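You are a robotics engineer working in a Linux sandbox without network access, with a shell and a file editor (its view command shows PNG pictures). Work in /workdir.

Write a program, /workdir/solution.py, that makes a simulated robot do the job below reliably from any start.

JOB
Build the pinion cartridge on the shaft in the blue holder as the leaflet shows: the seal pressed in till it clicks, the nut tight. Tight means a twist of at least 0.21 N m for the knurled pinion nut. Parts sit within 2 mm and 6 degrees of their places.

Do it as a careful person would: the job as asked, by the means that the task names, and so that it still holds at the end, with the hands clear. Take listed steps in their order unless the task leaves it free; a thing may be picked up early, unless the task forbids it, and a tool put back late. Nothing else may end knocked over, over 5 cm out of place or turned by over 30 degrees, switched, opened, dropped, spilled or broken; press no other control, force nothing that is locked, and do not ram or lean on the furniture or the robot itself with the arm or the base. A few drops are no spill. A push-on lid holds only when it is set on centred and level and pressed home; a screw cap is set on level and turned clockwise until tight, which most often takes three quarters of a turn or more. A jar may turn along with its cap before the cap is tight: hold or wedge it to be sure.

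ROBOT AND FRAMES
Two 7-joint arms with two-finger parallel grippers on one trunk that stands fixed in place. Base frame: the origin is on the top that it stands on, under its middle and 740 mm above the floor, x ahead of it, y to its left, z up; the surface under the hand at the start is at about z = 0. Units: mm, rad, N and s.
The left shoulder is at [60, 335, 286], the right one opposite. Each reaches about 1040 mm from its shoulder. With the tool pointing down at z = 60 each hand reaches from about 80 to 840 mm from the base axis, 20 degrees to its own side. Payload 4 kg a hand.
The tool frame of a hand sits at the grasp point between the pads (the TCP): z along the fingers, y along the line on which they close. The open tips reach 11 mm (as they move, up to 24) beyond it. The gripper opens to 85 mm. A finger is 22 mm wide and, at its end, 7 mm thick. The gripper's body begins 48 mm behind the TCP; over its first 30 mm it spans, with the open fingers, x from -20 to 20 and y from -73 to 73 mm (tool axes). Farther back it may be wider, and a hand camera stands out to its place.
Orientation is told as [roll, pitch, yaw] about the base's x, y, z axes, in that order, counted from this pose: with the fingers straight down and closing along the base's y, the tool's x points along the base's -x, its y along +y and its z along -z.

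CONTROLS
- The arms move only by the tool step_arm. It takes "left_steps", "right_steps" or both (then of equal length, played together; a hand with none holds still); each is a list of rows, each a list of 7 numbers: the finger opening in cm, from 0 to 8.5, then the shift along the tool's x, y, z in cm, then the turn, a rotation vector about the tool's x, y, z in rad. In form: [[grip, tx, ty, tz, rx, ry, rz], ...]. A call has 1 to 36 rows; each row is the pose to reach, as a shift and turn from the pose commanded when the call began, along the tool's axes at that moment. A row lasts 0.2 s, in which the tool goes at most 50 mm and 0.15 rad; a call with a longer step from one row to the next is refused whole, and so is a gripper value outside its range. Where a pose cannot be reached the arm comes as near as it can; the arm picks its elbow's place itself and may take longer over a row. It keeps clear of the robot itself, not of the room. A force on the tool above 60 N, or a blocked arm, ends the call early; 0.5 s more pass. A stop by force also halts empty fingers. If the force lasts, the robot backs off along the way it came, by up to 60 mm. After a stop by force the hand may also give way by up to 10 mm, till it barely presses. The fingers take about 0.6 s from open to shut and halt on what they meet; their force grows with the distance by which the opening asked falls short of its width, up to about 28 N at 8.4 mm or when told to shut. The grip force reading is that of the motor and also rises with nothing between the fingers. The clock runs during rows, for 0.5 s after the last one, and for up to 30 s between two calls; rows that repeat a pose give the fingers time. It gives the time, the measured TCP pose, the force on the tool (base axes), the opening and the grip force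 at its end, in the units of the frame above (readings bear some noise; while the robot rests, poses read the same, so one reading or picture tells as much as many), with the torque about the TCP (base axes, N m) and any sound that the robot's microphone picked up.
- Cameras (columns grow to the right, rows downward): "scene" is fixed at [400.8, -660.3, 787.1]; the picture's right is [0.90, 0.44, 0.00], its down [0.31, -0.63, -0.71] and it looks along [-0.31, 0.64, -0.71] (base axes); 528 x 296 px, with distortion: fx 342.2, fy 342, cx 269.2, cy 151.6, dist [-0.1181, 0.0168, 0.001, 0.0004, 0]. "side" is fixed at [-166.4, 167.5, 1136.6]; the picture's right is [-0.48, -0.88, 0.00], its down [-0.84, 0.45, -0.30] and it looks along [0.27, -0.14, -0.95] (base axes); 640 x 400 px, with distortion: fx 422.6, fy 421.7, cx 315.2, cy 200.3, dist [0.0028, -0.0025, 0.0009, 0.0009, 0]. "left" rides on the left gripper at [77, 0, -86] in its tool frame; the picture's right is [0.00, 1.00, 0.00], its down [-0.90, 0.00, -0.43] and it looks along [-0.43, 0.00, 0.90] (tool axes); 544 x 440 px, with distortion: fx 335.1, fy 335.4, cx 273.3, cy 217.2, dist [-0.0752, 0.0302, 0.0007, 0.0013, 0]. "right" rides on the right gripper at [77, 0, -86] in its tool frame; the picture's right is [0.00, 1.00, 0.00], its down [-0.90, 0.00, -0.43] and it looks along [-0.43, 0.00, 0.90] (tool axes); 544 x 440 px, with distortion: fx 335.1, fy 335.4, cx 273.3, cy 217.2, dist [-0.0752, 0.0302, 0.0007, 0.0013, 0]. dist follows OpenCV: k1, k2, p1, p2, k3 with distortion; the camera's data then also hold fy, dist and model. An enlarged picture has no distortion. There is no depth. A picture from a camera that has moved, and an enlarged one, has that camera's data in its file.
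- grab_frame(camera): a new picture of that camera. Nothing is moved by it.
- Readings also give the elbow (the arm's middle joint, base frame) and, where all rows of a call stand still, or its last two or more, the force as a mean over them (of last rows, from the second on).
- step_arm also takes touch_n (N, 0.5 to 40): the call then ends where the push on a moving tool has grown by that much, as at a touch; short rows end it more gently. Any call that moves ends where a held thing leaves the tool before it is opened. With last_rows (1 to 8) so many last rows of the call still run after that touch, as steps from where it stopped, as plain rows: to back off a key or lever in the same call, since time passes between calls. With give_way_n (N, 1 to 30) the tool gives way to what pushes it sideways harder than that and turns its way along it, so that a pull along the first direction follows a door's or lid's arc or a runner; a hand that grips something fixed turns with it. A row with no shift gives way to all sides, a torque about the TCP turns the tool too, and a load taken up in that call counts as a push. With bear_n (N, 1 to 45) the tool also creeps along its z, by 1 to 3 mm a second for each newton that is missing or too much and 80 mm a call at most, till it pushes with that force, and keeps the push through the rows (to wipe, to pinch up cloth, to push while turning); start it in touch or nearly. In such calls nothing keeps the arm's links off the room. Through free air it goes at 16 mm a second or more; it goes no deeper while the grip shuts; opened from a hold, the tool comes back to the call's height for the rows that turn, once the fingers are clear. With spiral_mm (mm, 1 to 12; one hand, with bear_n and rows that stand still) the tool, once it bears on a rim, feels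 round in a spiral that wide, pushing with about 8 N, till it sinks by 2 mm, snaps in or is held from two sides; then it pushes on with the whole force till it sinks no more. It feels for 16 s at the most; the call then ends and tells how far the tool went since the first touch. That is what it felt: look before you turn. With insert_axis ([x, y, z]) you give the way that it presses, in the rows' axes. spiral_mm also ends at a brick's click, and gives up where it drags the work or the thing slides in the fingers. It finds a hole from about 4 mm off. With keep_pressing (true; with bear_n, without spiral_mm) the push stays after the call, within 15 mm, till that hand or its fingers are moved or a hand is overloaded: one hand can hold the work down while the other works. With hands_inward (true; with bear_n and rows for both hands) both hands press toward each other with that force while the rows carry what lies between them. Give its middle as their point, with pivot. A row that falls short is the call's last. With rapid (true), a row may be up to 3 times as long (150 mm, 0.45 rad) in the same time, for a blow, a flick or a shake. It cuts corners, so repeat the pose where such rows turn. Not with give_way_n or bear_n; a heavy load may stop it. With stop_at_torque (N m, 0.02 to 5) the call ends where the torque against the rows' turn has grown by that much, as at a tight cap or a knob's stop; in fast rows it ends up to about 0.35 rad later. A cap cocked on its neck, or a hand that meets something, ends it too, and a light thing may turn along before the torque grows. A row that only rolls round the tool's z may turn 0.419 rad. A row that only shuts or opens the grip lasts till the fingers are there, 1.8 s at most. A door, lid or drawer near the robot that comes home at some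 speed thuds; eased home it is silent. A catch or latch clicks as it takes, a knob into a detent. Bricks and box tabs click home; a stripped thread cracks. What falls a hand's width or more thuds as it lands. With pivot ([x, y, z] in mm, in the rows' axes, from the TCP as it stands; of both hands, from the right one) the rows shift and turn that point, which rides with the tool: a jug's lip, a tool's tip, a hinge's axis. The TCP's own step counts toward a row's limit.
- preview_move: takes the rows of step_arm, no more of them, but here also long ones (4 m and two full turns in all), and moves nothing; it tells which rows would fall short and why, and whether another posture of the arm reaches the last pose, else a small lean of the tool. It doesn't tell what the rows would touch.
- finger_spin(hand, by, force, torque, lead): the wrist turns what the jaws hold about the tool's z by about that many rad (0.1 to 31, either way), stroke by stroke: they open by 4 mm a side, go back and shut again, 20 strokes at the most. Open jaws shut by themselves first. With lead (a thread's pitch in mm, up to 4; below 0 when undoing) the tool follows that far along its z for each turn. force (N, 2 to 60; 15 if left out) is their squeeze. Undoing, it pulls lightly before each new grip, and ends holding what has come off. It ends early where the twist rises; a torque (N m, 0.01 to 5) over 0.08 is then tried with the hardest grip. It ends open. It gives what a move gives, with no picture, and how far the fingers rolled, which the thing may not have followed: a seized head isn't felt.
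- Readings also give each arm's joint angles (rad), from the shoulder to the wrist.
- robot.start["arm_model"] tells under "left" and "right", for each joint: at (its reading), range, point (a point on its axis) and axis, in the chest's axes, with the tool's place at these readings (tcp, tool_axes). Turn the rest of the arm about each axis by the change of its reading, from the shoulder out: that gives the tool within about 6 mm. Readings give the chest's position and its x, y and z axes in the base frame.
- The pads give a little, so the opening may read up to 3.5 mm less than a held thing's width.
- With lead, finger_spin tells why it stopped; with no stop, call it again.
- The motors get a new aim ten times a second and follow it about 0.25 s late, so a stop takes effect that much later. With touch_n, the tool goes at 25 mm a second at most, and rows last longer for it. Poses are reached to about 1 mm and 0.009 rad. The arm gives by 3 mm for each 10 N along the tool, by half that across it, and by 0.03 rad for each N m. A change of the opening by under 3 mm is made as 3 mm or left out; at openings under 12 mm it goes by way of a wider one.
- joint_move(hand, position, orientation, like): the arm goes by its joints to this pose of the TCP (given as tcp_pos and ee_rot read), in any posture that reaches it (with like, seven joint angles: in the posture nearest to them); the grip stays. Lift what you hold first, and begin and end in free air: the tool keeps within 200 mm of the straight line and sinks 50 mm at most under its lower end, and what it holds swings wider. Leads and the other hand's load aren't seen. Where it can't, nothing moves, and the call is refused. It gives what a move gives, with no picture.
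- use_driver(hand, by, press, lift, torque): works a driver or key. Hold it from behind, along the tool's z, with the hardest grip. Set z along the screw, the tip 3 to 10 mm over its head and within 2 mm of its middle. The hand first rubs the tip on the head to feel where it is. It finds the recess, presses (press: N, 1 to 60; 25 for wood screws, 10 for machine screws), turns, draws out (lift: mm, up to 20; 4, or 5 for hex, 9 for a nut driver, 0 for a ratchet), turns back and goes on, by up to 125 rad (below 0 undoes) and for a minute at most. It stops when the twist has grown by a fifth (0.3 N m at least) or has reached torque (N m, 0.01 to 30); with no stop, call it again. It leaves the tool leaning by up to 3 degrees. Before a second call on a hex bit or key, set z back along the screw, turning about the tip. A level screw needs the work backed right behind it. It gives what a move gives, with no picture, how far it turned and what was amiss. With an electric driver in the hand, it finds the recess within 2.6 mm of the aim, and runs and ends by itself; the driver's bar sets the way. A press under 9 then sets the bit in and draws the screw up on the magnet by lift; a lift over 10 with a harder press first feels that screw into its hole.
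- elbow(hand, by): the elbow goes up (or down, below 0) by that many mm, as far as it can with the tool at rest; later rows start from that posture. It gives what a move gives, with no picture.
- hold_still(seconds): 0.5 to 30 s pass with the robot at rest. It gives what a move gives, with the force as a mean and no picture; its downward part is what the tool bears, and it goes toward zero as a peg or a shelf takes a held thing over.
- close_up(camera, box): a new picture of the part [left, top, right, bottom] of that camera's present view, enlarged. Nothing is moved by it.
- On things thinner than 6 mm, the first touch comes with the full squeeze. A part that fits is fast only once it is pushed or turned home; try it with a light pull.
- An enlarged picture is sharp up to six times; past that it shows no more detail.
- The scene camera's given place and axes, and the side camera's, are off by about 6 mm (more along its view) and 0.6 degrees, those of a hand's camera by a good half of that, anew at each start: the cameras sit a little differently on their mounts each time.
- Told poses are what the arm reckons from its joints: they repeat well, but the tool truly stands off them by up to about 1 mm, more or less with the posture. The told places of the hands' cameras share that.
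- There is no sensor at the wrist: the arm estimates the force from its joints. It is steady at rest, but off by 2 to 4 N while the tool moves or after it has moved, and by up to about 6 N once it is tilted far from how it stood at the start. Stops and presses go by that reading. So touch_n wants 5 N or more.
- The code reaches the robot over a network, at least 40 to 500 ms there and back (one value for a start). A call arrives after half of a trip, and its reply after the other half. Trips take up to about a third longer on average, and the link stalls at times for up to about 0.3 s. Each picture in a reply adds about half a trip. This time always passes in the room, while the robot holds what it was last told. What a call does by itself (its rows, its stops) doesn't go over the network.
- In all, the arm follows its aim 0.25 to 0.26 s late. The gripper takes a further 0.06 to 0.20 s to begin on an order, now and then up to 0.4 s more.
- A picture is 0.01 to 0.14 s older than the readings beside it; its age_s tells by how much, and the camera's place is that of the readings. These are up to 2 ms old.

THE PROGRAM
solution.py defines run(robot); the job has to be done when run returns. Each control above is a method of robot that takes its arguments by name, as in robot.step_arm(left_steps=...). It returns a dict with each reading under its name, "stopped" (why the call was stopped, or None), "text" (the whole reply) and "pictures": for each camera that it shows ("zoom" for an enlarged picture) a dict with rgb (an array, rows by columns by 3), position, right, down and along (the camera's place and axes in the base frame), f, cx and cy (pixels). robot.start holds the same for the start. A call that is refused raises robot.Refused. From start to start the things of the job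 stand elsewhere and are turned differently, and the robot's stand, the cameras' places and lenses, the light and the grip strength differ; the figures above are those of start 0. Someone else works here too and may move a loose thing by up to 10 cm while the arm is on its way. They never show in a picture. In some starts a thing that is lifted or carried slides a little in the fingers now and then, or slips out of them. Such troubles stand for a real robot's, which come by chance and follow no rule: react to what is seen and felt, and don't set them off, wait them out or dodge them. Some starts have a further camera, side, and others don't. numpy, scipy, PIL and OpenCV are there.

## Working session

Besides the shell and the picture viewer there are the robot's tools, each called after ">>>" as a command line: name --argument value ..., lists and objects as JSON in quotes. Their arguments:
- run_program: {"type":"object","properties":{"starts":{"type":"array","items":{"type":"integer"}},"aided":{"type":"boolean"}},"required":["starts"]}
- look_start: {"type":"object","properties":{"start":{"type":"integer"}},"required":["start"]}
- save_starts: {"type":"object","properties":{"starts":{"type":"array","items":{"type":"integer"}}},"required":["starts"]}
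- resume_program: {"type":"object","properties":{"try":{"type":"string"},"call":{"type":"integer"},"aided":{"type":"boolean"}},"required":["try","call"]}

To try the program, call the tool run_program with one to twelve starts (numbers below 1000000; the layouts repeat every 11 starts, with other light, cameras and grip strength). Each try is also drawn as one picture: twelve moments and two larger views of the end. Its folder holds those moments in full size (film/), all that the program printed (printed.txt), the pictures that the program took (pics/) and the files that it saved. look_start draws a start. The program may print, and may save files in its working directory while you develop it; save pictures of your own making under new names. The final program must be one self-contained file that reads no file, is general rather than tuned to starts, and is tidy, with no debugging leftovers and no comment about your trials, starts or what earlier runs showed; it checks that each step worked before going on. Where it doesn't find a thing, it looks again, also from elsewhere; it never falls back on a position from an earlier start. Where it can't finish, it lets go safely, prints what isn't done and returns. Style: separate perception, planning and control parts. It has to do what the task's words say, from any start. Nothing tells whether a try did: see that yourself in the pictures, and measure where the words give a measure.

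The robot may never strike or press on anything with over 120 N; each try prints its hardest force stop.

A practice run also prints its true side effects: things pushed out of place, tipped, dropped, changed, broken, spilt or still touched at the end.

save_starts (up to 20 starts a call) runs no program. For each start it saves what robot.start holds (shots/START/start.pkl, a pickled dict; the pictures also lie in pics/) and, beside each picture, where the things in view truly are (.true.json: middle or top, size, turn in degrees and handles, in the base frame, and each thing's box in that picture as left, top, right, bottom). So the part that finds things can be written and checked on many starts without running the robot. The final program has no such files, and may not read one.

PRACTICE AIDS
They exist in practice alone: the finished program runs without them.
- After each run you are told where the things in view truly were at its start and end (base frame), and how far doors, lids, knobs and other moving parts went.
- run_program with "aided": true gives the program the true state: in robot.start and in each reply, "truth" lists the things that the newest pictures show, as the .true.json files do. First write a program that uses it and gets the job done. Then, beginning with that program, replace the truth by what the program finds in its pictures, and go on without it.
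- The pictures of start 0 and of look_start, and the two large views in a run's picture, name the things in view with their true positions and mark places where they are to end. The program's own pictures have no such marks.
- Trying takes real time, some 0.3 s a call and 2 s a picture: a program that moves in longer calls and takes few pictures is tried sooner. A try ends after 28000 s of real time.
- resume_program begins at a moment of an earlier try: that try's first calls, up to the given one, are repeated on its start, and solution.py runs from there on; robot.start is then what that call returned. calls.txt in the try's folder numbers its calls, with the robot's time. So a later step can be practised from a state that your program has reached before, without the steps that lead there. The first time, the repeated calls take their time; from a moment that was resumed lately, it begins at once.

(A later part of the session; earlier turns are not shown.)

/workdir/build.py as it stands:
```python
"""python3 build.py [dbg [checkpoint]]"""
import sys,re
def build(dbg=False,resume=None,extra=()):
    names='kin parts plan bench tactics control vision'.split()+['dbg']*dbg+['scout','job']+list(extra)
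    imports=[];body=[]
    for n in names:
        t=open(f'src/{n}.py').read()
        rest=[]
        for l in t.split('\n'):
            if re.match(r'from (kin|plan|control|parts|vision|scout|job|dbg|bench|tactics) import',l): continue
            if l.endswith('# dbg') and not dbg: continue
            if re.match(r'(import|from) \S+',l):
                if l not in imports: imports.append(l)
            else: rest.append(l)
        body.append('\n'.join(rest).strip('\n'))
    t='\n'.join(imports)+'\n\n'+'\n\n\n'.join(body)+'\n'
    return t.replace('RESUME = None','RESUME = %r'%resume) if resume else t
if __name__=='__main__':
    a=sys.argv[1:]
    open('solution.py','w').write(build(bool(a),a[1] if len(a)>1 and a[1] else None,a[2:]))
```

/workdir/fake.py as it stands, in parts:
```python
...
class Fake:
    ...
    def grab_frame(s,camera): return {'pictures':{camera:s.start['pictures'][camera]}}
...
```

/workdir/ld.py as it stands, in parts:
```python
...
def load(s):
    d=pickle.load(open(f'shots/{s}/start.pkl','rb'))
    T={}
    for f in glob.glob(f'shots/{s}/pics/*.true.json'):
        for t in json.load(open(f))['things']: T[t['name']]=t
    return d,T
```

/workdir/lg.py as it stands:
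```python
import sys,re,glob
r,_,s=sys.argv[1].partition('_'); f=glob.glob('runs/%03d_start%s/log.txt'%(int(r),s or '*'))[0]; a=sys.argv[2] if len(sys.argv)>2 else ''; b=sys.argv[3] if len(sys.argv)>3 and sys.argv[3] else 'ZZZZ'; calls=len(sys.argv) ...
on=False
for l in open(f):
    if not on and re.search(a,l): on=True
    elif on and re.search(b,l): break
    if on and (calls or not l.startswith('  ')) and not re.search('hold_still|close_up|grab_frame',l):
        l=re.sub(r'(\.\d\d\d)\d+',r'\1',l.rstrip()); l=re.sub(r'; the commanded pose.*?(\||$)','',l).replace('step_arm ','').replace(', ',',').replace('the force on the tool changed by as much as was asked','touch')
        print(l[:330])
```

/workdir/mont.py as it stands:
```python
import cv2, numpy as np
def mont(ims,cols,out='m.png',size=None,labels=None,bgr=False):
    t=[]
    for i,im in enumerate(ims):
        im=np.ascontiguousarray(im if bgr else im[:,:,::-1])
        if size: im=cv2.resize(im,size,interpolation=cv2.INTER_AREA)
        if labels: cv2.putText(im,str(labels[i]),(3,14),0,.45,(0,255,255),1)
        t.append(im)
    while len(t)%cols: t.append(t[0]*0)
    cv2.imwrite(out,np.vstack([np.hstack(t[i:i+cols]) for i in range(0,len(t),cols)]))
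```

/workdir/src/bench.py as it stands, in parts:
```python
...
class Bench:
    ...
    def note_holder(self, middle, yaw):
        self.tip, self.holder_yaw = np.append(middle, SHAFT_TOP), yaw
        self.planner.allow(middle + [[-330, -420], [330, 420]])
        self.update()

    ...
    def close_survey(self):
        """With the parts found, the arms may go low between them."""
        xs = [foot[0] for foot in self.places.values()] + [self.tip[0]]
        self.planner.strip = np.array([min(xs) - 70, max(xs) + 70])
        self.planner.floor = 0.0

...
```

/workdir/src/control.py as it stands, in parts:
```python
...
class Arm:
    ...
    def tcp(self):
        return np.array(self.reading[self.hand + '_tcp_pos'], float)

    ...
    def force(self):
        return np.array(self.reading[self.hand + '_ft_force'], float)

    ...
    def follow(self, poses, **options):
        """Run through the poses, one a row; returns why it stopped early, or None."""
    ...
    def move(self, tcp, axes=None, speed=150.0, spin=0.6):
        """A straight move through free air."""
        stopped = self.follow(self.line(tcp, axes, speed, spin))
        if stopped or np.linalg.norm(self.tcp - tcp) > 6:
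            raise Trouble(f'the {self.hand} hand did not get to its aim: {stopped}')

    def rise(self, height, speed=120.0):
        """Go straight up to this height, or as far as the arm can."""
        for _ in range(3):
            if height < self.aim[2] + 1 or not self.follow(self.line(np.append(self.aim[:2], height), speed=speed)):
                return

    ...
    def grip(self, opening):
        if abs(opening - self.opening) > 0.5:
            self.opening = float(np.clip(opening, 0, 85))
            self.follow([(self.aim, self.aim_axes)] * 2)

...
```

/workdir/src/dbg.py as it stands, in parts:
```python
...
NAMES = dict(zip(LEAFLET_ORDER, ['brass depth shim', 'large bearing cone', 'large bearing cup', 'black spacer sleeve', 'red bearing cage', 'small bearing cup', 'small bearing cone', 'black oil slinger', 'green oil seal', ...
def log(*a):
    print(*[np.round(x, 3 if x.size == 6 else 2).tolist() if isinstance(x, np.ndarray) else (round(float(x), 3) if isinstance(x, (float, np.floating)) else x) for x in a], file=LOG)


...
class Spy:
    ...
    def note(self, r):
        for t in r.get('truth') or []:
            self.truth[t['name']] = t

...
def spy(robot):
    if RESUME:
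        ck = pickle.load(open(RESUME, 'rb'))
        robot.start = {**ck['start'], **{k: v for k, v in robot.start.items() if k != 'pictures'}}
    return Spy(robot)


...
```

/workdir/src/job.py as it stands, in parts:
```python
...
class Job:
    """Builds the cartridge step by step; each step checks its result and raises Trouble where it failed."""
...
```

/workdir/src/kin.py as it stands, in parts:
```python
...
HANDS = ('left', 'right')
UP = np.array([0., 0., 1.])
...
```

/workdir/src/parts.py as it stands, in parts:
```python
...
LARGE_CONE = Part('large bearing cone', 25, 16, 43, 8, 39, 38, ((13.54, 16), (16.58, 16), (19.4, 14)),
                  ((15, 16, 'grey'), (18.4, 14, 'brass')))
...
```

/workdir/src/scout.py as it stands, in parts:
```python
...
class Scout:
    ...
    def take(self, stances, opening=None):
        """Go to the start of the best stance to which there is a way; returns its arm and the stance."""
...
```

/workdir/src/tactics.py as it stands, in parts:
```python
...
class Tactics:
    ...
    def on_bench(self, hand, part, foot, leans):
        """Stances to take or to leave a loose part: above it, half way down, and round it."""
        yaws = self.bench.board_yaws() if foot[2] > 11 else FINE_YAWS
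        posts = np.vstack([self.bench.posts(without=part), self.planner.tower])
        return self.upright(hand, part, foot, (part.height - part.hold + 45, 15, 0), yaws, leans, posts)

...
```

```bash
cd /workdir && cat mr.py vt.py && python3 - <<'E'
import json,glob
f=sorted(glob.glob('shots/0/**/*.true.json',recursive=True))
print(f)
for t in json.load(open(f[0])) if isinstance(json.load(open(f[0])),list) else json.load(open(f[0])).get('things',[]):
    if 'cone' in t['name']: print(t)
E
python3 lg.py 30 '' '' c | grep -E "TRY|left the tool|WIDTH|truth" | cut -c1-150 | head -60
```

```text
import re,sys,glob,pickle,os
from mont import *
def rundir(run):
    a,_,b=str(run).partition('_')
    return glob.glob('runs/%03d_start%s'%(int(a),b or '*'))[0]
def load_run(run):
    run=rundir(run)
    out={}
    num=lambda f:int(re.search(r'\d+',os.path.basename(f)).group())
    pics=sorted([g for g in glob.glob(run+'/pics/*.png') if num(g)>0],key=num); vs=sorted(glob.glob(run+'/v*.pkl'),key=num)
    for f,g in zip(vs[::-1],pics[::-1]):
        p=pickle.load(open(f,'rb')); p['rgb']=cv2.imread(g)[:,:,::-1].copy(); out[num(f)]=p
    out=dict(sorted(out.items()))
    return out
if __name__=='__main__':
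    o=load_run(sys.argv[1]); pat=sys.argv[2] if len(sys.argv)>2 else ''
    import re
    o={n:p for n,p in o.items() if re.search(pat,'%d %s'%(n,p['tag']))}
    cols=int(sys.argv[3]) if len(sys.argv)>3 else 4; w=int(sys.argv[4]) if len(sys.argv)>4 else 408
    mont([p['rgb'] for p in o.values()],cols,size=(w,int(w*440/544)),labels=['%d %s'%(n,p['tag']) for n,p in o.items()])
import sys; sys.path.insert(0,'/workdir/src')
from mr import *; from vision import *
def view_of(p,mount=np.zeros(6)):
    h=p['camera']
    if h not in HANDS: return View(p)
    return View(p,camera_pose(np.array(p['reading'][h+'_tcp_pos']),from_rpy(p['reading'][h+'_ee_rot']),mount))
def draw(im,v,rings,s,col=(255,0,255)):
    for r,z in rings:
        uv=v.project((r*circle(36)+z*UP)@tilted(s.tilt).T+s.foot)
        for u in uv: cv2.circle(im,(int(round(u[0]*8)),int(round(u[1]*8))),4,col,-1,cv2.LINE_AA,3)
['shots/0/pics/000_left.true.json', 'shots/0/pics/000_right.true.json', 'shots/0/pics/000_scene.true.json', 'shots/0/pics/000_side.true.json']
{'name': 'large bearing cone', 'centre': [201.0, 56.0, 8.0], 'size': [50.0, 50.0, 16.0], 'yaw': -56.0, 'tilt': 0, 'foot_top_z': [0.0, 16.0]}
{'name': 'small bearing cone', 'centre': [151.0, -262.0, 8.0], 'size': [45.0, 45.0, 15.0], 'yaw': -102.0, 'tilt': 0, 'foot_top_z': [0.0, 15.0]}
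=== TRY 0 50 0.0 0.1
    truth 72 [[250.0,-22.0,8.0],69.0,0,[0.0,16.0]]
    truth 76 [[250.0,-22.0,8.0],69.0,0,[0.0,16.0]]
WIDTH 49.6
    truth 81 [[244.0,-20.0,69.0],69.0,0,[61.0,77.0]]
   82 left  t 95.7 [245.3,-20.2,132.4] [-0.003,0.002,0.349] F [-1.3,-0.1,1.3] w 32.0 0.0 heard: thud | stopped in row 2 (left hand): the held thing le
=== TRY 0 44 4 0.1
    truth 93 [[246.0,-20.0,8.0],75.0,0,[0.0,16.0]]
    truth 97 [[246.0,-20.0,8.0],75.0,0,[0.0,16.0]]
WIDTH 42.8
    truth 102 [[250.0,-22.0,65.0],75.0,0,[57.0,73.0]]
    truth 109 [[250.0,-22.0,60.0],76.0,1,[51.0,69.0]]
WIDTH 40.4
=== TRY 0 41 9 0.1
    truth 118 [[246.0,-20.0,8.0],26.0,0,[0.0,16.0]]
    truth 122 [[246.0,-20.0,8.0],26.0,0,[0.0,16.0]]
WIDTH 40.8
    truth 127 [[245.0,-20.0,59.0],26.0,0,[51.0,67.0]]
   128 left  t 149.9 [246.5,-20.0,133.0] [0.002,-0.002,-0.344] F [-0.2,0.2,1.3] w 22.8 0.1 stopped in row 2 (left hand): the held thing left the tool
=== TRY 0 50 -1.0 0.1
    truth 139 [[248.0,-12.0,8.0],37.0,0,[0.0,16.0]]
    truth 143 [[248.0,-12.0,8.0],37.0,0,[0.0,16.0]]
WIDTH 49.2
    truth 148 [[246.0,-20.0,69.0],37.0,0,[61.0,77.0]]
    truth 155 [[246.0,-20.0,69.0],37.0,0,[61.0,77.0]]
WIDTH 49.2
=== TRY 8 50 0.3 0.6
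    truth 163 [[248.0,-13.0,8.0],57.0,0,[0.0,16.0]]
    truth 167 [[248.0,-13.0,8.0],57.0,0,[0.0,16.0]]
   170 left  t 201.6 [245.5,-10.6,83.2] [0.002,0.136,-0.351] F [0.9,-0.1,0.1] w 31.6 0.0 stopped in row 2 (left hand): the held thing left the tool
=== TRY 8 44 5 1.5
    truth 181 [[277.0,81.0,8.0],61.0,0,[0.0,16.0]]
    truth 186 [[277.0,81.0,8.0],61.0,0,[0.0,16.0]]
    truth 187 [[277.0,81.0,8.0],61.0,0,[0.0,16.0]]
    truth 191 [[277.0,81.0,8.0],61.0,0,[0.0,16.0]]
    truth 195 [[277.0,81.0,8.0],61.0,0,[0.0,16.0]]
WIDTH 43.2
    truth 200 [[278.0,80.0,64.0],61.0,0,[56.0,72.0]]
    truth 207 [[277.0,80.0,64.0],61.0,0,[56.0,72.0]]
WIDTH 43.2
=== TRY 16 44 6 3
    truth 215 [[277.0,81.0,8.0],61.0,0,[0.0,16.0]]
    truth 219 [[277.0,81.0,8.0],61.0,0,[0.0,16.0]]
WIDTH 42.0
    truth 224 [[277.0,82.0,63.0],61.0,0,[55.0,71.0]]
    truth 231 [[276.0,81.0,63.0],61.0,0,[55.0,71.0]]
WIDTH 42.0
=== TRY 0 44 4 0.1
    truth 239 [[277.0,81.0,8.0],71.0,0,[0.0,16.0]]
    truth 243 [[277.0,81.0,8.0],71.0,0,[0.0,16.0]]
   246 left  t 297.0 [277.2,81.4,83.1] [-0.003,0.002,0.346] F [-1.4,0.4,0.2] w 26.4 0.0 stopped in row 2 (left hand): the held thing left the tool
=== TRY 16 44 6 3
    truth 256 [[278.0,81.0,8.0],79.0,0,[0.0,16.0]]
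    truth 260 [[278.0,81.0,8.0],79.0,0,[0.0,16.0]]
WIDTH 40.4
    truth 265 [[276.0,79.0,60.0],76.0,1,[51.0,68.0]]
   266 left  t 322.0 [280.4,86.3,132.5] [-0.003,0.277,1.044] F [-0.3,0.6,-1.2] w 26.4 0.1 stopped in row 2 (left hand): the held thing left the tool
```

```bash
cd /workdir && python3 mr.py 30 '^(72|76|81|102|109|148) ' 3 544
```

```text
(no output)
```

View /workdir/m.png

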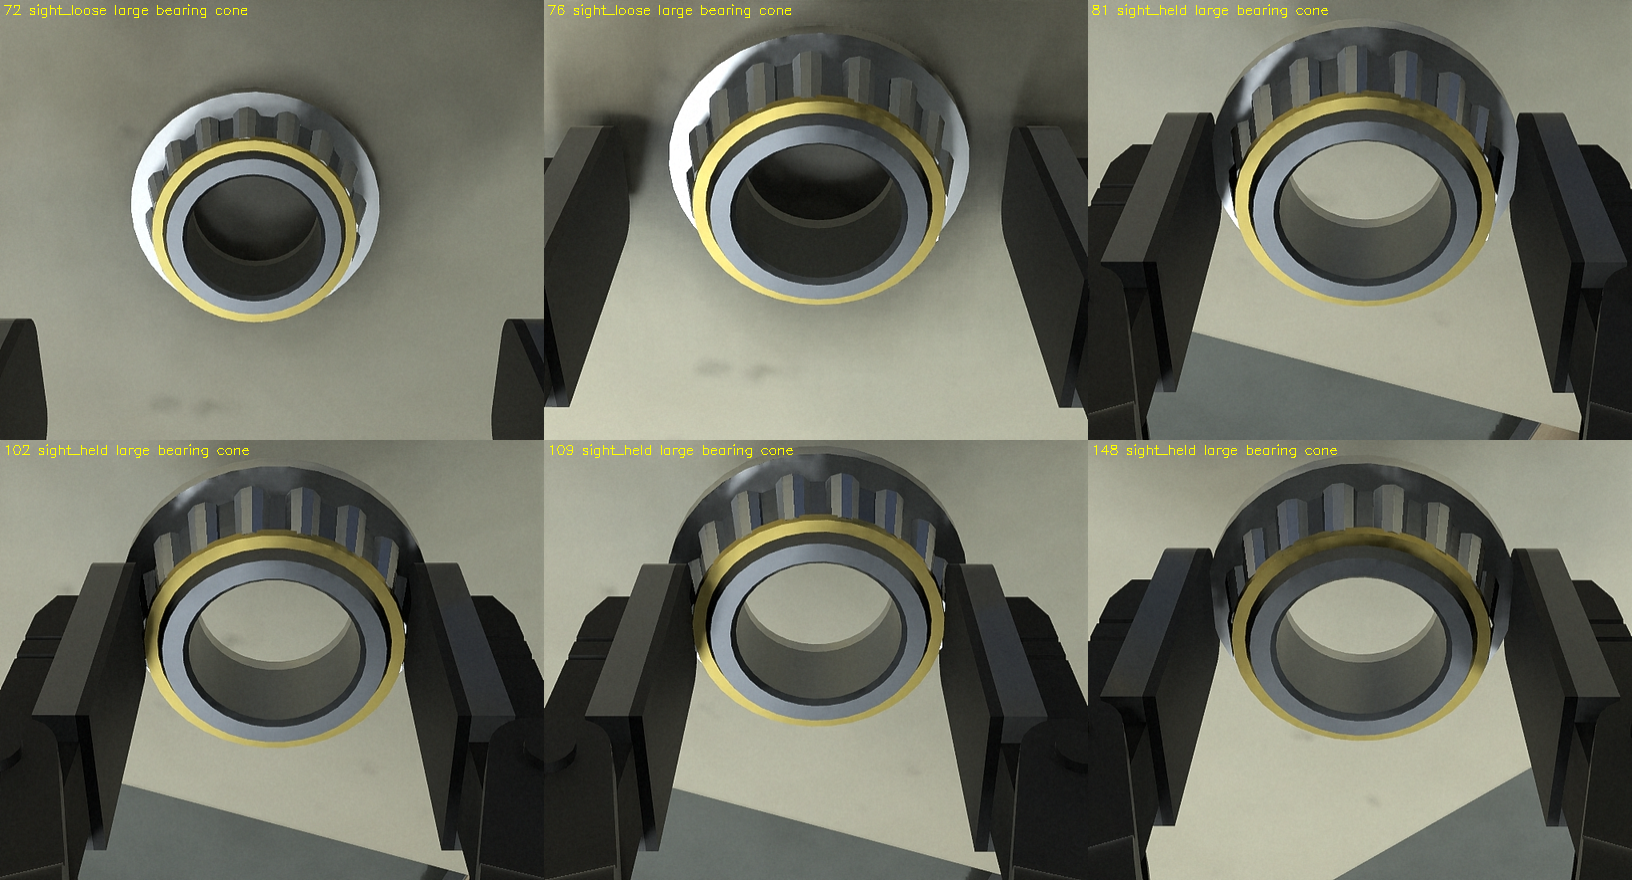

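```bash
cd /workdir && cat > src/exp9.py <<'E'
def run(robot):
    robot = spy(robot)
    job = Job(robot)
    bench, part, T = job.bench, LARGE_CONE, robot.truth
    hold = [t for n, t in T.items() if 'holder' in n][0]
    bench.note_holder(np.array(hold['centre'][:2]), np.radians(hold['yaw']))
    for p, n in NAMES.items():
        if n in T:
            bench.note(p, np.append(T[n]['centre'][:2], p.shelf))
    bench.close_survey()
    configs = [(0, 50, -1.5, 10), (0, 33.2, 12.8, 3.5), (5, 50, -1.0, 10), (0, 50, -2.5, 10), (10, 33.2, 13.5, 3.5), (0, 44, 3.5, 10)]
    arm = None
    for k in range(24):
        lean, width, hold, gap = configs[k % len(configs)]
        for key, v in dict(width=width, hold=hold, bite=0.3).items():
            object.__setattr__(part, key, v)
        out = []
        try:
            if arm:
                robot.grab_frame(camera=arm.hand)
            foot = np.append(T[NAMES[part]]['centre'][:2], 0)
            if T[NAMES[part]]['tilt'] > 5 or T[NAMES[part]]['foot_top_z'][0] < -3:
                break
            bench.note(part, foot)
            job.planner.whim = 0.5
            sts = [s for h in ([arm.hand] if arm else HANDS) for s in job.tactics.on_bench(h, part, foot, [np.radians(lean)])]
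            arm, st = job.scout.take(sts, width + gap)
            arm.move(st.points[1] + 6 * UP)
            robot.grab_frame(camera=arm.hand)
            f0 = arm.force[2]
            arm.move(st.points[2], speed=30)
            out += ['dz', arm.tcp[2] - st.points[2][2]]
            arm.grip(width - 18)
            out += ['w', arm.width, 'dz', arm.tcp[2] - st.points[2][2], 'F', arm.force[2] - f0, 'gf', arm.reading[arm.hand + '_grip_force']]
            arm.part = part
            arm.move(st.points[2] + 10 * UP, speed=60)
            out += ['lift', arm.width]
            a = arm.aim.copy()
            arm.follow([(a + d * UP, arm.aim_axes) for d in (25, 0, 25, 0, 0)])
            out += ['shake', arm.width]
            arm.follow([(a + d * UP, arm.aim_axes) for d in (49, 49, 0, 0, 49, 49, 0, 0)])
            out += ['shake2', arm.width]
            robot.grab_frame(camera=arm.hand)
            out += ['z', T[NAMES[part]]['foot_top_z'], 'OK']
            arm.move(st.points[2] + 1 * UP, speed=30)
        except Trouble as e:
            out += ['FAILED', str(e)[-30:]]
        log('TRY', lean, width, hold, ':', *out)
        if arm:
            arm.part = None
            arm.grip(width + 14)
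            arm.rise(80)
E
python3 build.py dbg '' exp9 && python3 -c "
import json
print([t['name'] for t in json.load(open('shots/0/pics/000_scene.true.json'))])" 2>&1 | head -3
```

```text
Traceback (most recent call last):
  File "<string>", line 3, in <module>
    print([t['name'] for t in json.load(open('shots/0/pics/000_scene.true.json'))])
```

```bash
cd /workdir && python3 -c "
import json
j=json.load(open('shots/0/pics/000_scene.true.json')); print(j.keys()); print([t['name'] for t in j['things']]); print([t for t in j['things'] if 'hold' in t['name'] or 'shaft' in t['name']])"
```

```text
dict_keys(['time_s', 'things'])
['brass depth shim', 'large bearing cone', 'large bearing cup', 'black spacer sleeve', 'red bearing cage', 'small bearing cup', 'small bearing cone', 'black oil slinger', 'splined drive flange', 'pinion washer', 'green oil seal', 'knurled pinion nut', 'pinion leaflet', 'pinion shaft', 'white tray']
[{'name': 'pinion shaft', 'centre': [180.0, -30.0, 70.0], 'size': [68.0, 66.0, 124.0], 'yaw': -90.0, 'tilt': 0, 'foot_top_z': [8.0, 132.0], 'box': [286, 146, 309, 183]}]
```

```bash
cd /workdir && sed -i "s/hold = \[t for n, t in T.items() if 'holder' in n\]\[0\]/hold = T['pinion shaft']/; s/np.radians(hold\['yaw'\])/0.0/" src/exp9.py && python3 build.py dbg '' exp9 && python3 -c "import solution"
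```

```text
(no output)
```

>>> run_program --starts '[112,116,117,120]' --aided true

```text
start 112: the program crashed; ended at 0 s after 0 calls; force stops 0; side effects: none; picture: runs/031_start112/film.png
truly, at the start (base frame, mm): brass depth shim middle [223.0, -292.0, 16.0], turned 81.0 degrees; large bearing cone middle [250.0, -22.0, 8.0], turned 69.0 degrees; large bearing cup middle [138.0, -144.0, 7.0], turned 74.0 degrees; black spacer sleeve middle [52.0, -219.0, 11.0], turned 116.0 degrees; red bearing cage middle [-5.0, -131.0, 30.0], turned 99.0 degrees; small bearing cup middle [113.0, 74.0, 6.0], turned 93.0 degrees; small bearing cone middle [163.0, 234.0, 8.0], turned 112.0 degrees; black oil slinger middle [233.0, -230.0, 16.0], turned 81.0 degrees; splined drive flange middle [-16.0, 129.0, 13.0], turned 100.0 degrees; pinion washer middle [241.0, -173.0, 17.0], turned 81.0 degrees; green oil seal middle [222.0, 143.0, 6.0], turned 98.0 degrees; knurled pinion nut middle [315.0, 121.0, 8.0], turned 66.0 degrees
truly, at the end (base frame, mm): brass depth shim middle [223.0, -292.0, 16.0], turned 81.0 degrees; large bearing cone middle [250.0, -22.0, 8.0], turned 69.0 degrees; large bearing cup middle [138.0, -144.0, 7.0], turned 74.0 degrees; black spacer sleeve middle [52.0, -219.0, 11.0], turned 116.0 degrees; red bearing cage middle [-5.0, -131.0, 30.0], turned 99.0 degrees; small bearing cup middle [113.0, 74.0, 6.0], turned 93.0 degrees; small bearing cone middle [163.0, 234.0, 8.0], turned 112.0 degrees; black oil slinger middle [233.0, -230.0, 16.0], turned 81.0 degrees; splined drive flange middle [-16.0, 129.0, 13.0], turned 100.0 degrees; pinion washer middle [241.0, -173.0, 17.0], turned 81.0 degrees; green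 oil seal middle [222.0, 143.0, 6.0], turned 98.0 degrees; knurled pinion nut middle [315.0, 121.0, 8.0], turned 66.0 degrees
Traceback (most recent call last):
  File "solution.py", line 1565, in run
    hold = T['pinion shaft']
           ~^^^^^^^^^^^^^^^^
KeyError: 'pinion shaft'

start 116: the program crashed; ended at 0 s after 0 calls; force stops 0; side effects: none; picture: runs/031_start116/film.png
truly, at the start (base frame, mm): brass depth shim middle [274.0, -258.0, 16.0], turned 82.0 degrees; large bearing cone middle [175.0, -83.0, 8.0], turned 83.0 degrees; large bearing cup middle [193.0, -181.0, 7.0], turned 99.0 degrees; black spacer sleeve middle [12.0, -257.0, 11.0], turned 80.0 degrees; red bearing cage middle [58.0, -151.0, 30.0], turned 73.0 degrees; small bearing cup middle [236.0, 33.0, 6.0], turned 104.0 degrees; small bearing cone middle [165.0, 270.0, 8.0], turned 104.0 degrees; black oil slinger middle [283.0, -196.0, 16.0], turned 82.0 degrees; splined drive flange middle [75.0, 185.0, 13.0], turned 90.0 degrees; pinion washer middle [291.0, -139.0, 17.0], turned 82.0 degrees; green oil seal middle [188.0, 194.0, 6.0], turned 86.0 degrees; knurled pinion nut middle [152.0, 333.0, 8.0], turned 86.0 degrees; shim board middle [283.0, -196.0, 8.0], turned 82.0 degrees
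truly, at the end (base frame, mm): brass depth shim middle [274.0, -258.0, 16.0], turned 82.0 degrees; large bearing cone middle [175.0, -83.0, 8.0], turned 83.0 degrees; large bearing cup middle [193.0, -181.0, 7.0], turned 99.0 degrees; black spacer sleeve middle [12.0, -257.0, 11.0], turned 80.0 degrees; red bearing cage middle [58.0, -151.0, 30.0], turned 73.0 degrees; small bearing cup middle [236.0, 33.0, 6.0], turned 104.0 degrees; small bearing cone middle [165.0, 270.0, 8.0], turned 104.0 degrees; black oil slinger middle [283.0, -196.0, 16.0], turned 82.0 degrees; splined drive flange middle [75.0, 185.0, 13.0], turned 90.0 degrees; pinion washer middle [291.0, -139.0, 17.0], turned 82.0 degrees; green oil seal middle [188.0, 194.0, 6.0], turned 86.0 degrees; knurled pinion nut middle [152.0, 333.0, 8.0], turned 86.0 degrees; shim board middle [283.0, -196.0, 8.0], turned 82.0 degrees
Traceback (most recent call last):
  File "solution.py", line 1565, in run
    hold = T['pinion shaft']
           ~^^^^^^^^^^^^^^^^
KeyError: 'pinion shaft'

start 117: the program ran to its end; ended at 374 s after 335 calls; force stops 0; side effects: none; picture: runs/031_start117/film.png
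truly, at the start (base frame, mm): brass depth shim middle [341.0, -322.0, 16.0], turned 87.0 degrees; large bearing cone middle [269.0, -73.0, 8.0], turned 72.0 degrees; large bearing cup middle [169.0, -187.0, 7.0], turned 71.0 degrees; black spacer sleeve middle [198.0, -349.0, 11.0], turned 126.0 degrees; red bearing cage middle [56.0, -189.0, 30.0], turned 70.0 degrees; small bearing cup middle [154.0, 67.0, 6.0], turned 63.0 degrees; small bearing cone middle [75.0, 228.0, 8.0], turned 95.0 degrees; black oil slinger middle [345.0, -260.0, 16.0], turned 87.0 degrees; splined drive flange middle [40.0, 129.0, 13.0], turned 77.0 degrees; pinion washer middle [349.0, -202.0, 17.0], turned 87.0 degrees; green oil seal middle [273.0, 104.0, 6.0], turned 109.0 degrees; knurled pinion nut middle [198.0, 291.0, 8.0], turned 92.0 degrees; shim board middle [345.0, -260.0, 8.0], turned 87.0 degrees; pinion shaft middle [170.0, -20.0, 70.0], turned 90.0 degrees
truly, at the end (base frame, mm): brass depth shim middle [341.0, -322.0, 16.0], turned 87.0 degrees; large bearing cone middle [274.0, -86.0, 8.0], turned 78.0 degrees; large bearing cup middle [169.0, -187.0, 7.0], turned 71.0 degrees; black spacer sleeve middle [198.0, -349.0, 11.0], turned 126.0 degrees; red bearing cage middle [56.0, -189.0, 30.0], turned 70.0 degrees; small bearing cup middle [154.0, 67.0, 6.0], turned 63.0 degrees; small bearing cone middle [75.0, 228.0, 8.0], turned 95.0 degrees; black oil slinger middle [345.0, -260.0, 16.0], turned 87.0 degrees; splined drive flange middle [40.0, 129.0, 13.0], turned 77.0 degrees; pinion washer middle [349.0, -202.0, 17.0], turned 87.0 degrees; green oil seal middle [273.0, 104.0, 6.0], turned 109.0 degrees; knurled pinion nut middle [198.0, 291.0, 8.0],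 turned 92.0 degrees; pinion shaft middle [170.0, -20.0, 70.0], turned 90.0 degrees; shim board middle [345.0, -260.0, 8.0], turned 87.0 degrees; pinion leaflet middle [-174.0, -31.0, 133.0], turned 92.0 degrees

start 120: the program ran to its end; ended at 423 s after 332 calls; force stops 0; side effects: none; picture: runs/031_start120/film.png
truly, at the start (base frame, mm): brass depth shim middle [319.0, -270.0, 16.0], turned 73.0 degrees; large bearing cone middle [190.0, -173.0, 8.0], turned 84.0 degrees; large bearing cup middle [225.0, -259.0, 7.0], turned 89.0 degrees; black spacer sleeve middle [316.0, -349.0, 11.0], turned 84.0 degrees; red bearing cage middle [43.0, -132.0, 30.0], turned 74.0 degrees; small bearing cup middle [171.0, 142.0, 6.0], turned 92.0 degrees; small bearing cone middle [85.0, 226.0, 8.0], turned 60.0 degrees; black oil slinger middle [336.0, -211.0, 16.0], turned 73.0 degrees; splined drive flange middle [21.0, 126.0, 13.0], turned 103.0 degrees; pinion washer middle [353.0, -155.0, 17.0], turned 73.0 degrees; green oil seal middle [341.0, 76.0, 6.0], turned 108.0 degrees; knurled pinion nut middle [271.0, 236.0, 8.0], turned 65.0 degrees; shim board middle [336.0, -211.0, 8.0], turned 73.0 degrees; pinion shaft middle [170.0, -20.0, 70.0], turned 90.0 degrees
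truly, at the end (base frame, mm): brass depth shim middle [319.0, -270.0, 16.0], turned 73.0 degrees; large bearing cone middle [194.0, -180.0, 8.0], turned 71.0 degrees; large bearing cup middle [225.0, -259.0, 7.0], turned 89.0 degrees; black spacer sleeve middle [316.0, -349.0, 11.0], turned 84.0 degrees; red bearing cage middle [43.0, -132.0, 30.0], turned 74.0 degrees; small bearing cup middle [171.0, 142.0, 6.0], turned 92.0 degrees; small bearing cone middle [85.0, 226.0, 8.0], turned 60.0 degrees; black oil slinger middle [336.0, -211.0, 16.0], turned 73.0 degrees; splined drive flange middle [21.0, 126.0, 13.0], turned 103.0 degrees; pinion washer middle [353.0, -155.0, 17.0], turned 73.0 degrees; green oil seal middle [341.0, 76.0, 6.0], turned 108.0 degrees; knurled pinion nut middle [271.0, 236.0, 8.0], turned 65.0 degrees; shim board middle [336.0, -211.0, 8.0], turned 73.0 degrees; pinion shaft middle [170.0, -20.0, 70.0], turned 90.0 degrees; pinion leaflet middle [-170.0, -41.0, 133.0], turned 86.0 degrees
```

```bash
cd /workdir && for s in 117 120; do python3 lg.py 31_$s | grep TRY | sort -k2,4 -s; done; sed -i "s/hold = T\['pinion shaft'\]/hold = T.get('pinion shaft', dict(centre=(120, -20) if T[NAMES[part]]['centre'][0] > 200 else (120, 30)))/" src/exp9.py && python3 build.py dbg '' exp9
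```

```text
TRY 0 33.2 12.8 : dz 0.152 w 14.8 dz 3.952 F 8.5 gf 0.4 lift 14.8 shake 14.8 shake2 14.8 z [0.0,16.0] OK
TRY 0 33.2 12.8 : dz 0.852 w 15.7 dz 4.152 F 7.0 gf 0.1 lift 15.7 shake 15.7 shake2 15.7 z [0.0,16.0] OK
TRY 0 33.2 12.8 : dz 0.552 w 15.1 dz 4.152 F 6.1 gf 0.1 lift 15.1 shake 14.8 shake2 14.8 z [0.0,16.0] OK
TRY 0 33.2 12.8 : dz 0.552 w 15.1 dz 4.052 F 6.2 gf 0.3 lift 15.1 shake 15.1 shake2 15.1 z [0.0,16.0] OK
TRY 0 44 3.5 : dz 0.0 w 42.5 dz 1.4 F 2.1 gf 31.8 lift 42.5 shake 42.5 shake2 42.5 z [9.0,25.0] OK
TRY 0 44 3.5 : dz -0.1 w 43.2 dz -0.2 F 0.2 gf 32.1 lift 43.2 shake 43.2 shake2 43.2 z [10.0,26.0] OK
TRY 0 44 3.5 : dz -0.1 w 43.2 dz 0.0 F 0.9 gf 31.9 lift 43.2 shake 43.2 shake2 43.2 z [10.0,26.0] OK
TRY 0 44 3.5 : dz -0.4 w 43.2 dz -0.2 F 1.3 gf 32.0 lift 43.2 shake 43.2 shake2 43.2 z [10.0,26.0] OK
TRY 0 50 -1.5 : dz 0.3 w 49.7 dz 1.5 F 3.0 gf 31.5 lift 49.7 shake 49.7 shake2 49.7 z [8.0,24.0] OK
TRY 0 50 -1.5 : dz -0.5 w 49.1 dz 1.9 F 1.8 gf 32.1 lift 49.1 shake 49.1 shake2 49.1 z [8.0,25.0] OK
TRY 0 50 -1.5 : dz 0.1 w 49.7 dz 1.7 F 2.5 gf 32.1 lift 49.7 shake 49.7 shake2 49.7 z [8.0,24.0] OK
TRY 0 50 -1.5 : dz -0.1 w 50.0 dz 1.6 F 3.4 gf 32.3 lift 50.0 shake 50.0 shake2 50.0 z [8.0,24.0] OK
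TRY 0 50 -2.5 : dz 0.5 w 50.0 dz 2.6 F 4.4 gf 31.9 lift 50.0 shake 50.0 shake2 50.0 z [7.0,23.0] OK
TRY 0 50 -2.5 : dz 0.5 w 49.1 dz 2.4 F 5.5 gf 32.2 lift 49.1 shake 49.1 shake2 49.1 z [8.0,24.0] OK
TRY 0 50 -2.5 : dz 0.2 w 49.7 dz 2.5 F 3.4 gf 31.4 lift 49.7 shake 49.7 shake2 49.7 z [7.0,24.0] OK
TRY 0 50 -2.5 : dz 0.4 w 50.0 dz 2.6 F 3.1 gf 31.8 lift 50.0 shake 50.0 shake2 50.0 z [8.0,24.0] OK
TRY 10 33.2 13.5 : dz 0.095 w 15.1 dz 3.495 F 6.3 gf 0.0 lift 15.1 shake 15.1 shake2 15.1 z [0.0,16.0] OK
TRY 10 33.2 13.5 : dz 0.095 w 15.7 dz 3.295 F 5.1 gf 0.4 lift 15.7 shake 15.7 shake2 15.7 z [0.0,16.0] OK
TRY 10 33.2 13.5 : dz -0.205 w 15.1 dz 3.195 F 5.6 gf 0.1 lift 15.1 shake 15.1 shake2 15.1 z [0.0,16.0] OK
TRY 10 33.2 13.5 : dz -0.005 w 15.1 dz 3.695 F 4.3 gf 0.0 lift 15.1 shake 15.1 shake2 15.1 z [0.0,16.0] OK
TRY 5 50 -1.0 : dz -0.379 w 49.1 dz 1.421 F 0.6 gf 31.3 lift 49.1 shake 49.1 shake2 49.1 z [9.0,25.0] OK
TRY 5 50 -1.0 : dz -0.079 w 50.0 dz 1.221 F 1.4 gf 31.9 lift 50.0 shake 50.0 shake2 50.0 z [9.0,25.0] OK
TRY 5 50 -1.0 : dz -0.479 w 49.1 dz 1.521 F 4.1 gf 31.7 lift 49.1 shake 49.1 shake2 49.1 z [9.0,25.0] OK
TRY 5 50 -1.0 : dz -0.079 w 50.0 dz 1.221 F 1.9 gf 31.7 lift 50.0 shake 50.0 shake2 50.0 z [9.0,25.0] OK
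TRY 0 33.2 12.8 : dz 0.352 w 14.8 dz 4.252 F 6.1 gf 0.0 lift 14.8 shake 14.8 shake2 14.8 z [0.0,16.0] OK
TRY 0 33.2 12.8 : dz 0.652 w 15.2 dz 4.352 F 5.0 gf 0.0 lift 15.2 shake 15.2 shake2 15.2 z [0.0,16.0] OK
TRY 0 33.2 12.8 : dz 0.452 w 14.8 dz 4.152 F 8.5 gf 0.5 lift 14.8 shake 14.8 shake2 14.8 z [0.0,16.0] OK
TRY 0 33.2 12.8 : dz 0.552 w 15.2 dz 4.152 F 7.0 gf 1.7 lift 14.8 shake 14.8 shake2 14.8 z [0.0,16.0] OK
TRY 0 44 3.5 : dz 0.0 w 43.2 dz 0.2 F 0.9 gf 32.4 lift 42.4 shake 42.4 shake2 42.4 z [9.0,25.0] OK
TRY 0 44 3.5 : dz -0.1 w 43.6 dz 0.3 F 2.2 gf 31.3 lift 43.6 shake 43.6 shake2 43.6 z [10.0,26.0] OK
TRY 0 44 3.5 : dz -0.2 w 43.2 dz 0.1 F 0.7 gf 31.8 lift 43.2 FAILED one slipped out of the fingers
TRY 0 44 3.5 : dz -0.1 w 43.2 dz 0.3 F 1.6 gf 32.0 lift 42.4 shake 42.4 shake2 42.4 z [8.0,24.0] OK
TRY 0 50 -1.5 : dz 0.2 w 50.0 dz 1.7 F -0.3 gf 32.1 lift 50.0 shake 50.0 shake2 50.0 z [8.0,24.0] OK
TRY 0 50 -1.5 : dz 0.1 w 50.0 dz 1.7 F 3.9 gf 32.1 lift 50.0 shake 50.0 shake2 42.4 z [1.0,17.0] OK FAILED d did not get to its aim: None
TRY 0 50 -1.5 : dz -0.4 w 50.0 dz 1.7 F 5.3 gf 32.0 lift 50.0 shake 50.0 shake2 43.6 z [4.0,21.0] OK
TRY 0 50 -1.5 : dz -0.2 w 49.6 dz 1.8 F 5.4 gf 31.7 lift 49.6 shake 49.6 shake2 48.8 z [8.0,24.0] OK
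TRY 0 50 -2.5 : dz 0.5 w 50.0 dz 2.5 F 6.8 gf 31.9 lift 50.0 shake 42.4 shake2 42.4 z [0.0,17.0] OK FAILED d did not get to its aim: None
TRY 0 50 -2.5 : dz 0.4 w 48.8 dz 2.7 F 4.8 gf 31.7 lift 48.8 shake 48.8 shake2 48.8 z [7.0,23.0] OK
TRY 0 50 -2.5 : dz 0.5 w 49.2 dz 2.8 F 4.5 gf 32.3 lift 49.2 shake 49.2 shake2 49.2 z [7.0,23.0] OK
TRY 0 50 -2.5 : dz 0.3 w 49.6 dz 2.7 F 5.4 gf 31.7 lift 49.6 shake 49.6 shake2 49.6 z [7.0,23.0] OK
TRY 10 33.2 13.5 : dz 0.095 w 14.8 dz 3.595 F 4.4 gf 0.6 lift 14.8 shake 14.8 shake2 14.8 z [0.0,16.0] OK
TRY 10 33.2 13.5 : dz 0.095 w 15.6 dz 3.595 F 5.1 gf 0.0 lift 15.6 shake 15.6 shake2 15.6 z [0.0,16.0] OK
TRY 10 33.2 13.5 : dz 0.095 w 15.6 dz 3.195 F 6.5 gf 0.1 lift 15.6 shake 15.6 shake2 15.6 z [0.0,16.0] OK
TRY 10 33.2 13.5 : dz -0.105 w 14.8 dz 1.995 F 1.7 gf 0.1 lift 15.2 shake 15.2 shake2 15.2 z [0.0,16.0] OK
TRY 5 50 -1.0 : dz -0.579 w 50.0 dz 1.321 F 3.4 gf 32.1 lift 50.0 shake 50.0 shake2 50.0 z [8.0,25.0] OK
TRY 5 50 -1.0 : dz -0.179 w 49.2 dz 1.721 F 3.4 gf 31.6 lift 49.2 shake 49.2 shake2 49.2 z [9.0,25.0] OK
TRY 5 50 -1.0 : dz -0.679 w 49.6 dz 1.621 F 2.7 gf 31.7 lift 49.6 shake 49.6 shake2 49.6 z [9.0,25.0] OK
TRY 5 50 -1.0 : dz -0.179 w 49.2 dz 1.621 F 3.4 gf 32.3 lift 49.2 shake 46.4 shake2 46.4 z [4.0,25.0] OK
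```

>>> run_program --starts '[112,116]' --aided true

```text
start 112: the program ran to its end; ended at 375 s after 331 calls; force stops 0; side effects: none; picture: runs/032_start112/film.png
truly, at the start (base frame, mm): brass depth shim middle [223.0, -292.0, 16.0], turned 81.0 degrees; large bearing cone middle [250.0, -22.0, 8.0], turned 69.0 degrees; large bearing cup middle [138.0, -144.0, 7.0], turned 74.0 degrees; black spacer sleeve middle [52.0, -219.0, 11.0], turned 116.0 degrees; red bearing cage middle [-5.0, -131.0, 30.0], turned 99.0 degrees; small bearing cup middle [113.0, 74.0, 6.0], turned 93.0 degrees; small bearing cone middle [163.0, 234.0, 8.0], turned 112.0 degrees; black oil slinger middle [233.0, -230.0, 16.0], turned 81.0 degrees; splined drive flange middle [-16.0, 129.0, 13.0], turned 100.0 degrees; pinion washer middle [241.0, -173.0, 17.0], turned 81.0 degrees; green oil seal middle [222.0, 143.0, 6.0], turned 98.0 degrees; knurled pinion nut middle [315.0, 121.0, 8.0], turned 66.0 degrees
truly, at the end (base frame, mm): brass depth shim middle [223.0, -292.0, 16.0], turned 81.0 degrees; large bearing cone middle [253.0, -34.0, 8.0], turned 80.0 degrees; large bearing cup middle [138.0, -144.0, 7.0], turned 74.0 degrees; black spacer sleeve middle [52.0, -219.0, 11.0], turned 116.0 degrees; red bearing cage middle [-5.0, -131.0, 30.0], turned 99.0 degrees; small bearing cup middle [113.0, 74.0, 6.0], turned 93.0 degrees; small bearing cone middle [163.0, 234.0, 8.0], turned 112.0 degrees; black oil slinger middle [233.0, -230.0, 16.0], turned 81.0 degrees; splined drive flange middle [-16.0, 129.0, 13.0], turned 100.0 degrees; pinion washer middle [241.0, -173.0, 17.0], turned 81.0 degrees; green oil seal middle [222.0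, 143.0, 6.0], turned 98.0 degrees; knurled pinion nut middle [315.0, 121.0, 8.0], turned 66.0 degrees; pinion shaft middle [120.0, -20.0, 70.0], turned 90.0 degrees; shim board middle [233.0, -230.0, 8.0], turned 81.0 degrees; pinion leaflet middle [-196.0, 39.0, 133.0], turned 83.0 degrees

start 116: the program ran to its end; ended at 431 s after 332 calls; force stops 0; side effects: none; picture: runs/032_start116/film.png
truly, at the start (base frame, mm): brass depth shim middle [274.0, -258.0, 16.0], turned 82.0 degrees; large bearing cone middle [175.0, -83.0, 8.0], turned 83.0 degrees; large bearing cup middle [193.0, -181.0, 7.0], turned 99.0 degrees; black spacer sleeve middle [12.0, -257.0, 11.0], turned 80.0 degrees; red bearing cage middle [58.0, -151.0, 30.0], turned 73.0 degrees; small bearing cup middle [236.0, 33.0, 6.0], turned 104.0 degrees; small bearing cone middle [165.0, 270.0, 8.0], turned 104.0 degrees; black oil slinger middle [283.0, -196.0, 16.0], turned 82.0 degrees; splined drive flange middle [75.0, 185.0, 13.0], turned 90.0 degrees; pinion washer middle [291.0, -139.0, 17.0], turned 82.0 degrees; green oil seal middle [188.0, 194.0, 6.0], turned 86.0 degrees; knurled pinion nut middle [152.0, 333.0, 8.0], turned 86.0 degrees; shim board middle [283.0, -196.0, 8.0], turned 82.0 degrees
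truly, at the end (base frame, mm): brass depth shim middle [274.0, -258.0, 16.0], turned 82.0 degrees; large bearing cone middle [161.0, -92.0, 8.0], turned 79.0 degrees; large bearing cup middle [193.0, -181.0, 7.0], turned 99.0 degrees; black spacer sleeve middle [12.0, -257.0, 11.0], turned 80.0 degrees; red bearing cage middle [58.0, -151.0, 30.0], turned 73.0 degrees; small bearing cup middle [236.0, 33.0, 6.0], turned 104.0 degrees; small bearing cone middle [165.0, 270.0, 8.0], turned 104.0 degrees; black oil slinger middle [283.0, -196.0, 16.0], turned 82.0 degrees; splined drive flange middle [75.0, 185.0, 13.0], turned 90.0 degrees; pinion washer middle [291.0, -139.0, 17.0], turned 82.0 degrees; green oil seal middle [188.0, 194.0, 6.0], turned 86.0 degrees; knurled pinion nut middle [152.0, 333.0, 8.0], turned 86.0 degrees; pinion shaft middle [120.0, 30.0, 70.0], turned 90.0 degrees; shim board middle [283.0, -196.0, 8.0], turned 82.0 degrees; pinion leaflet middle [-209.0, -33.0, 133.0], turned 96.0 degrees
```

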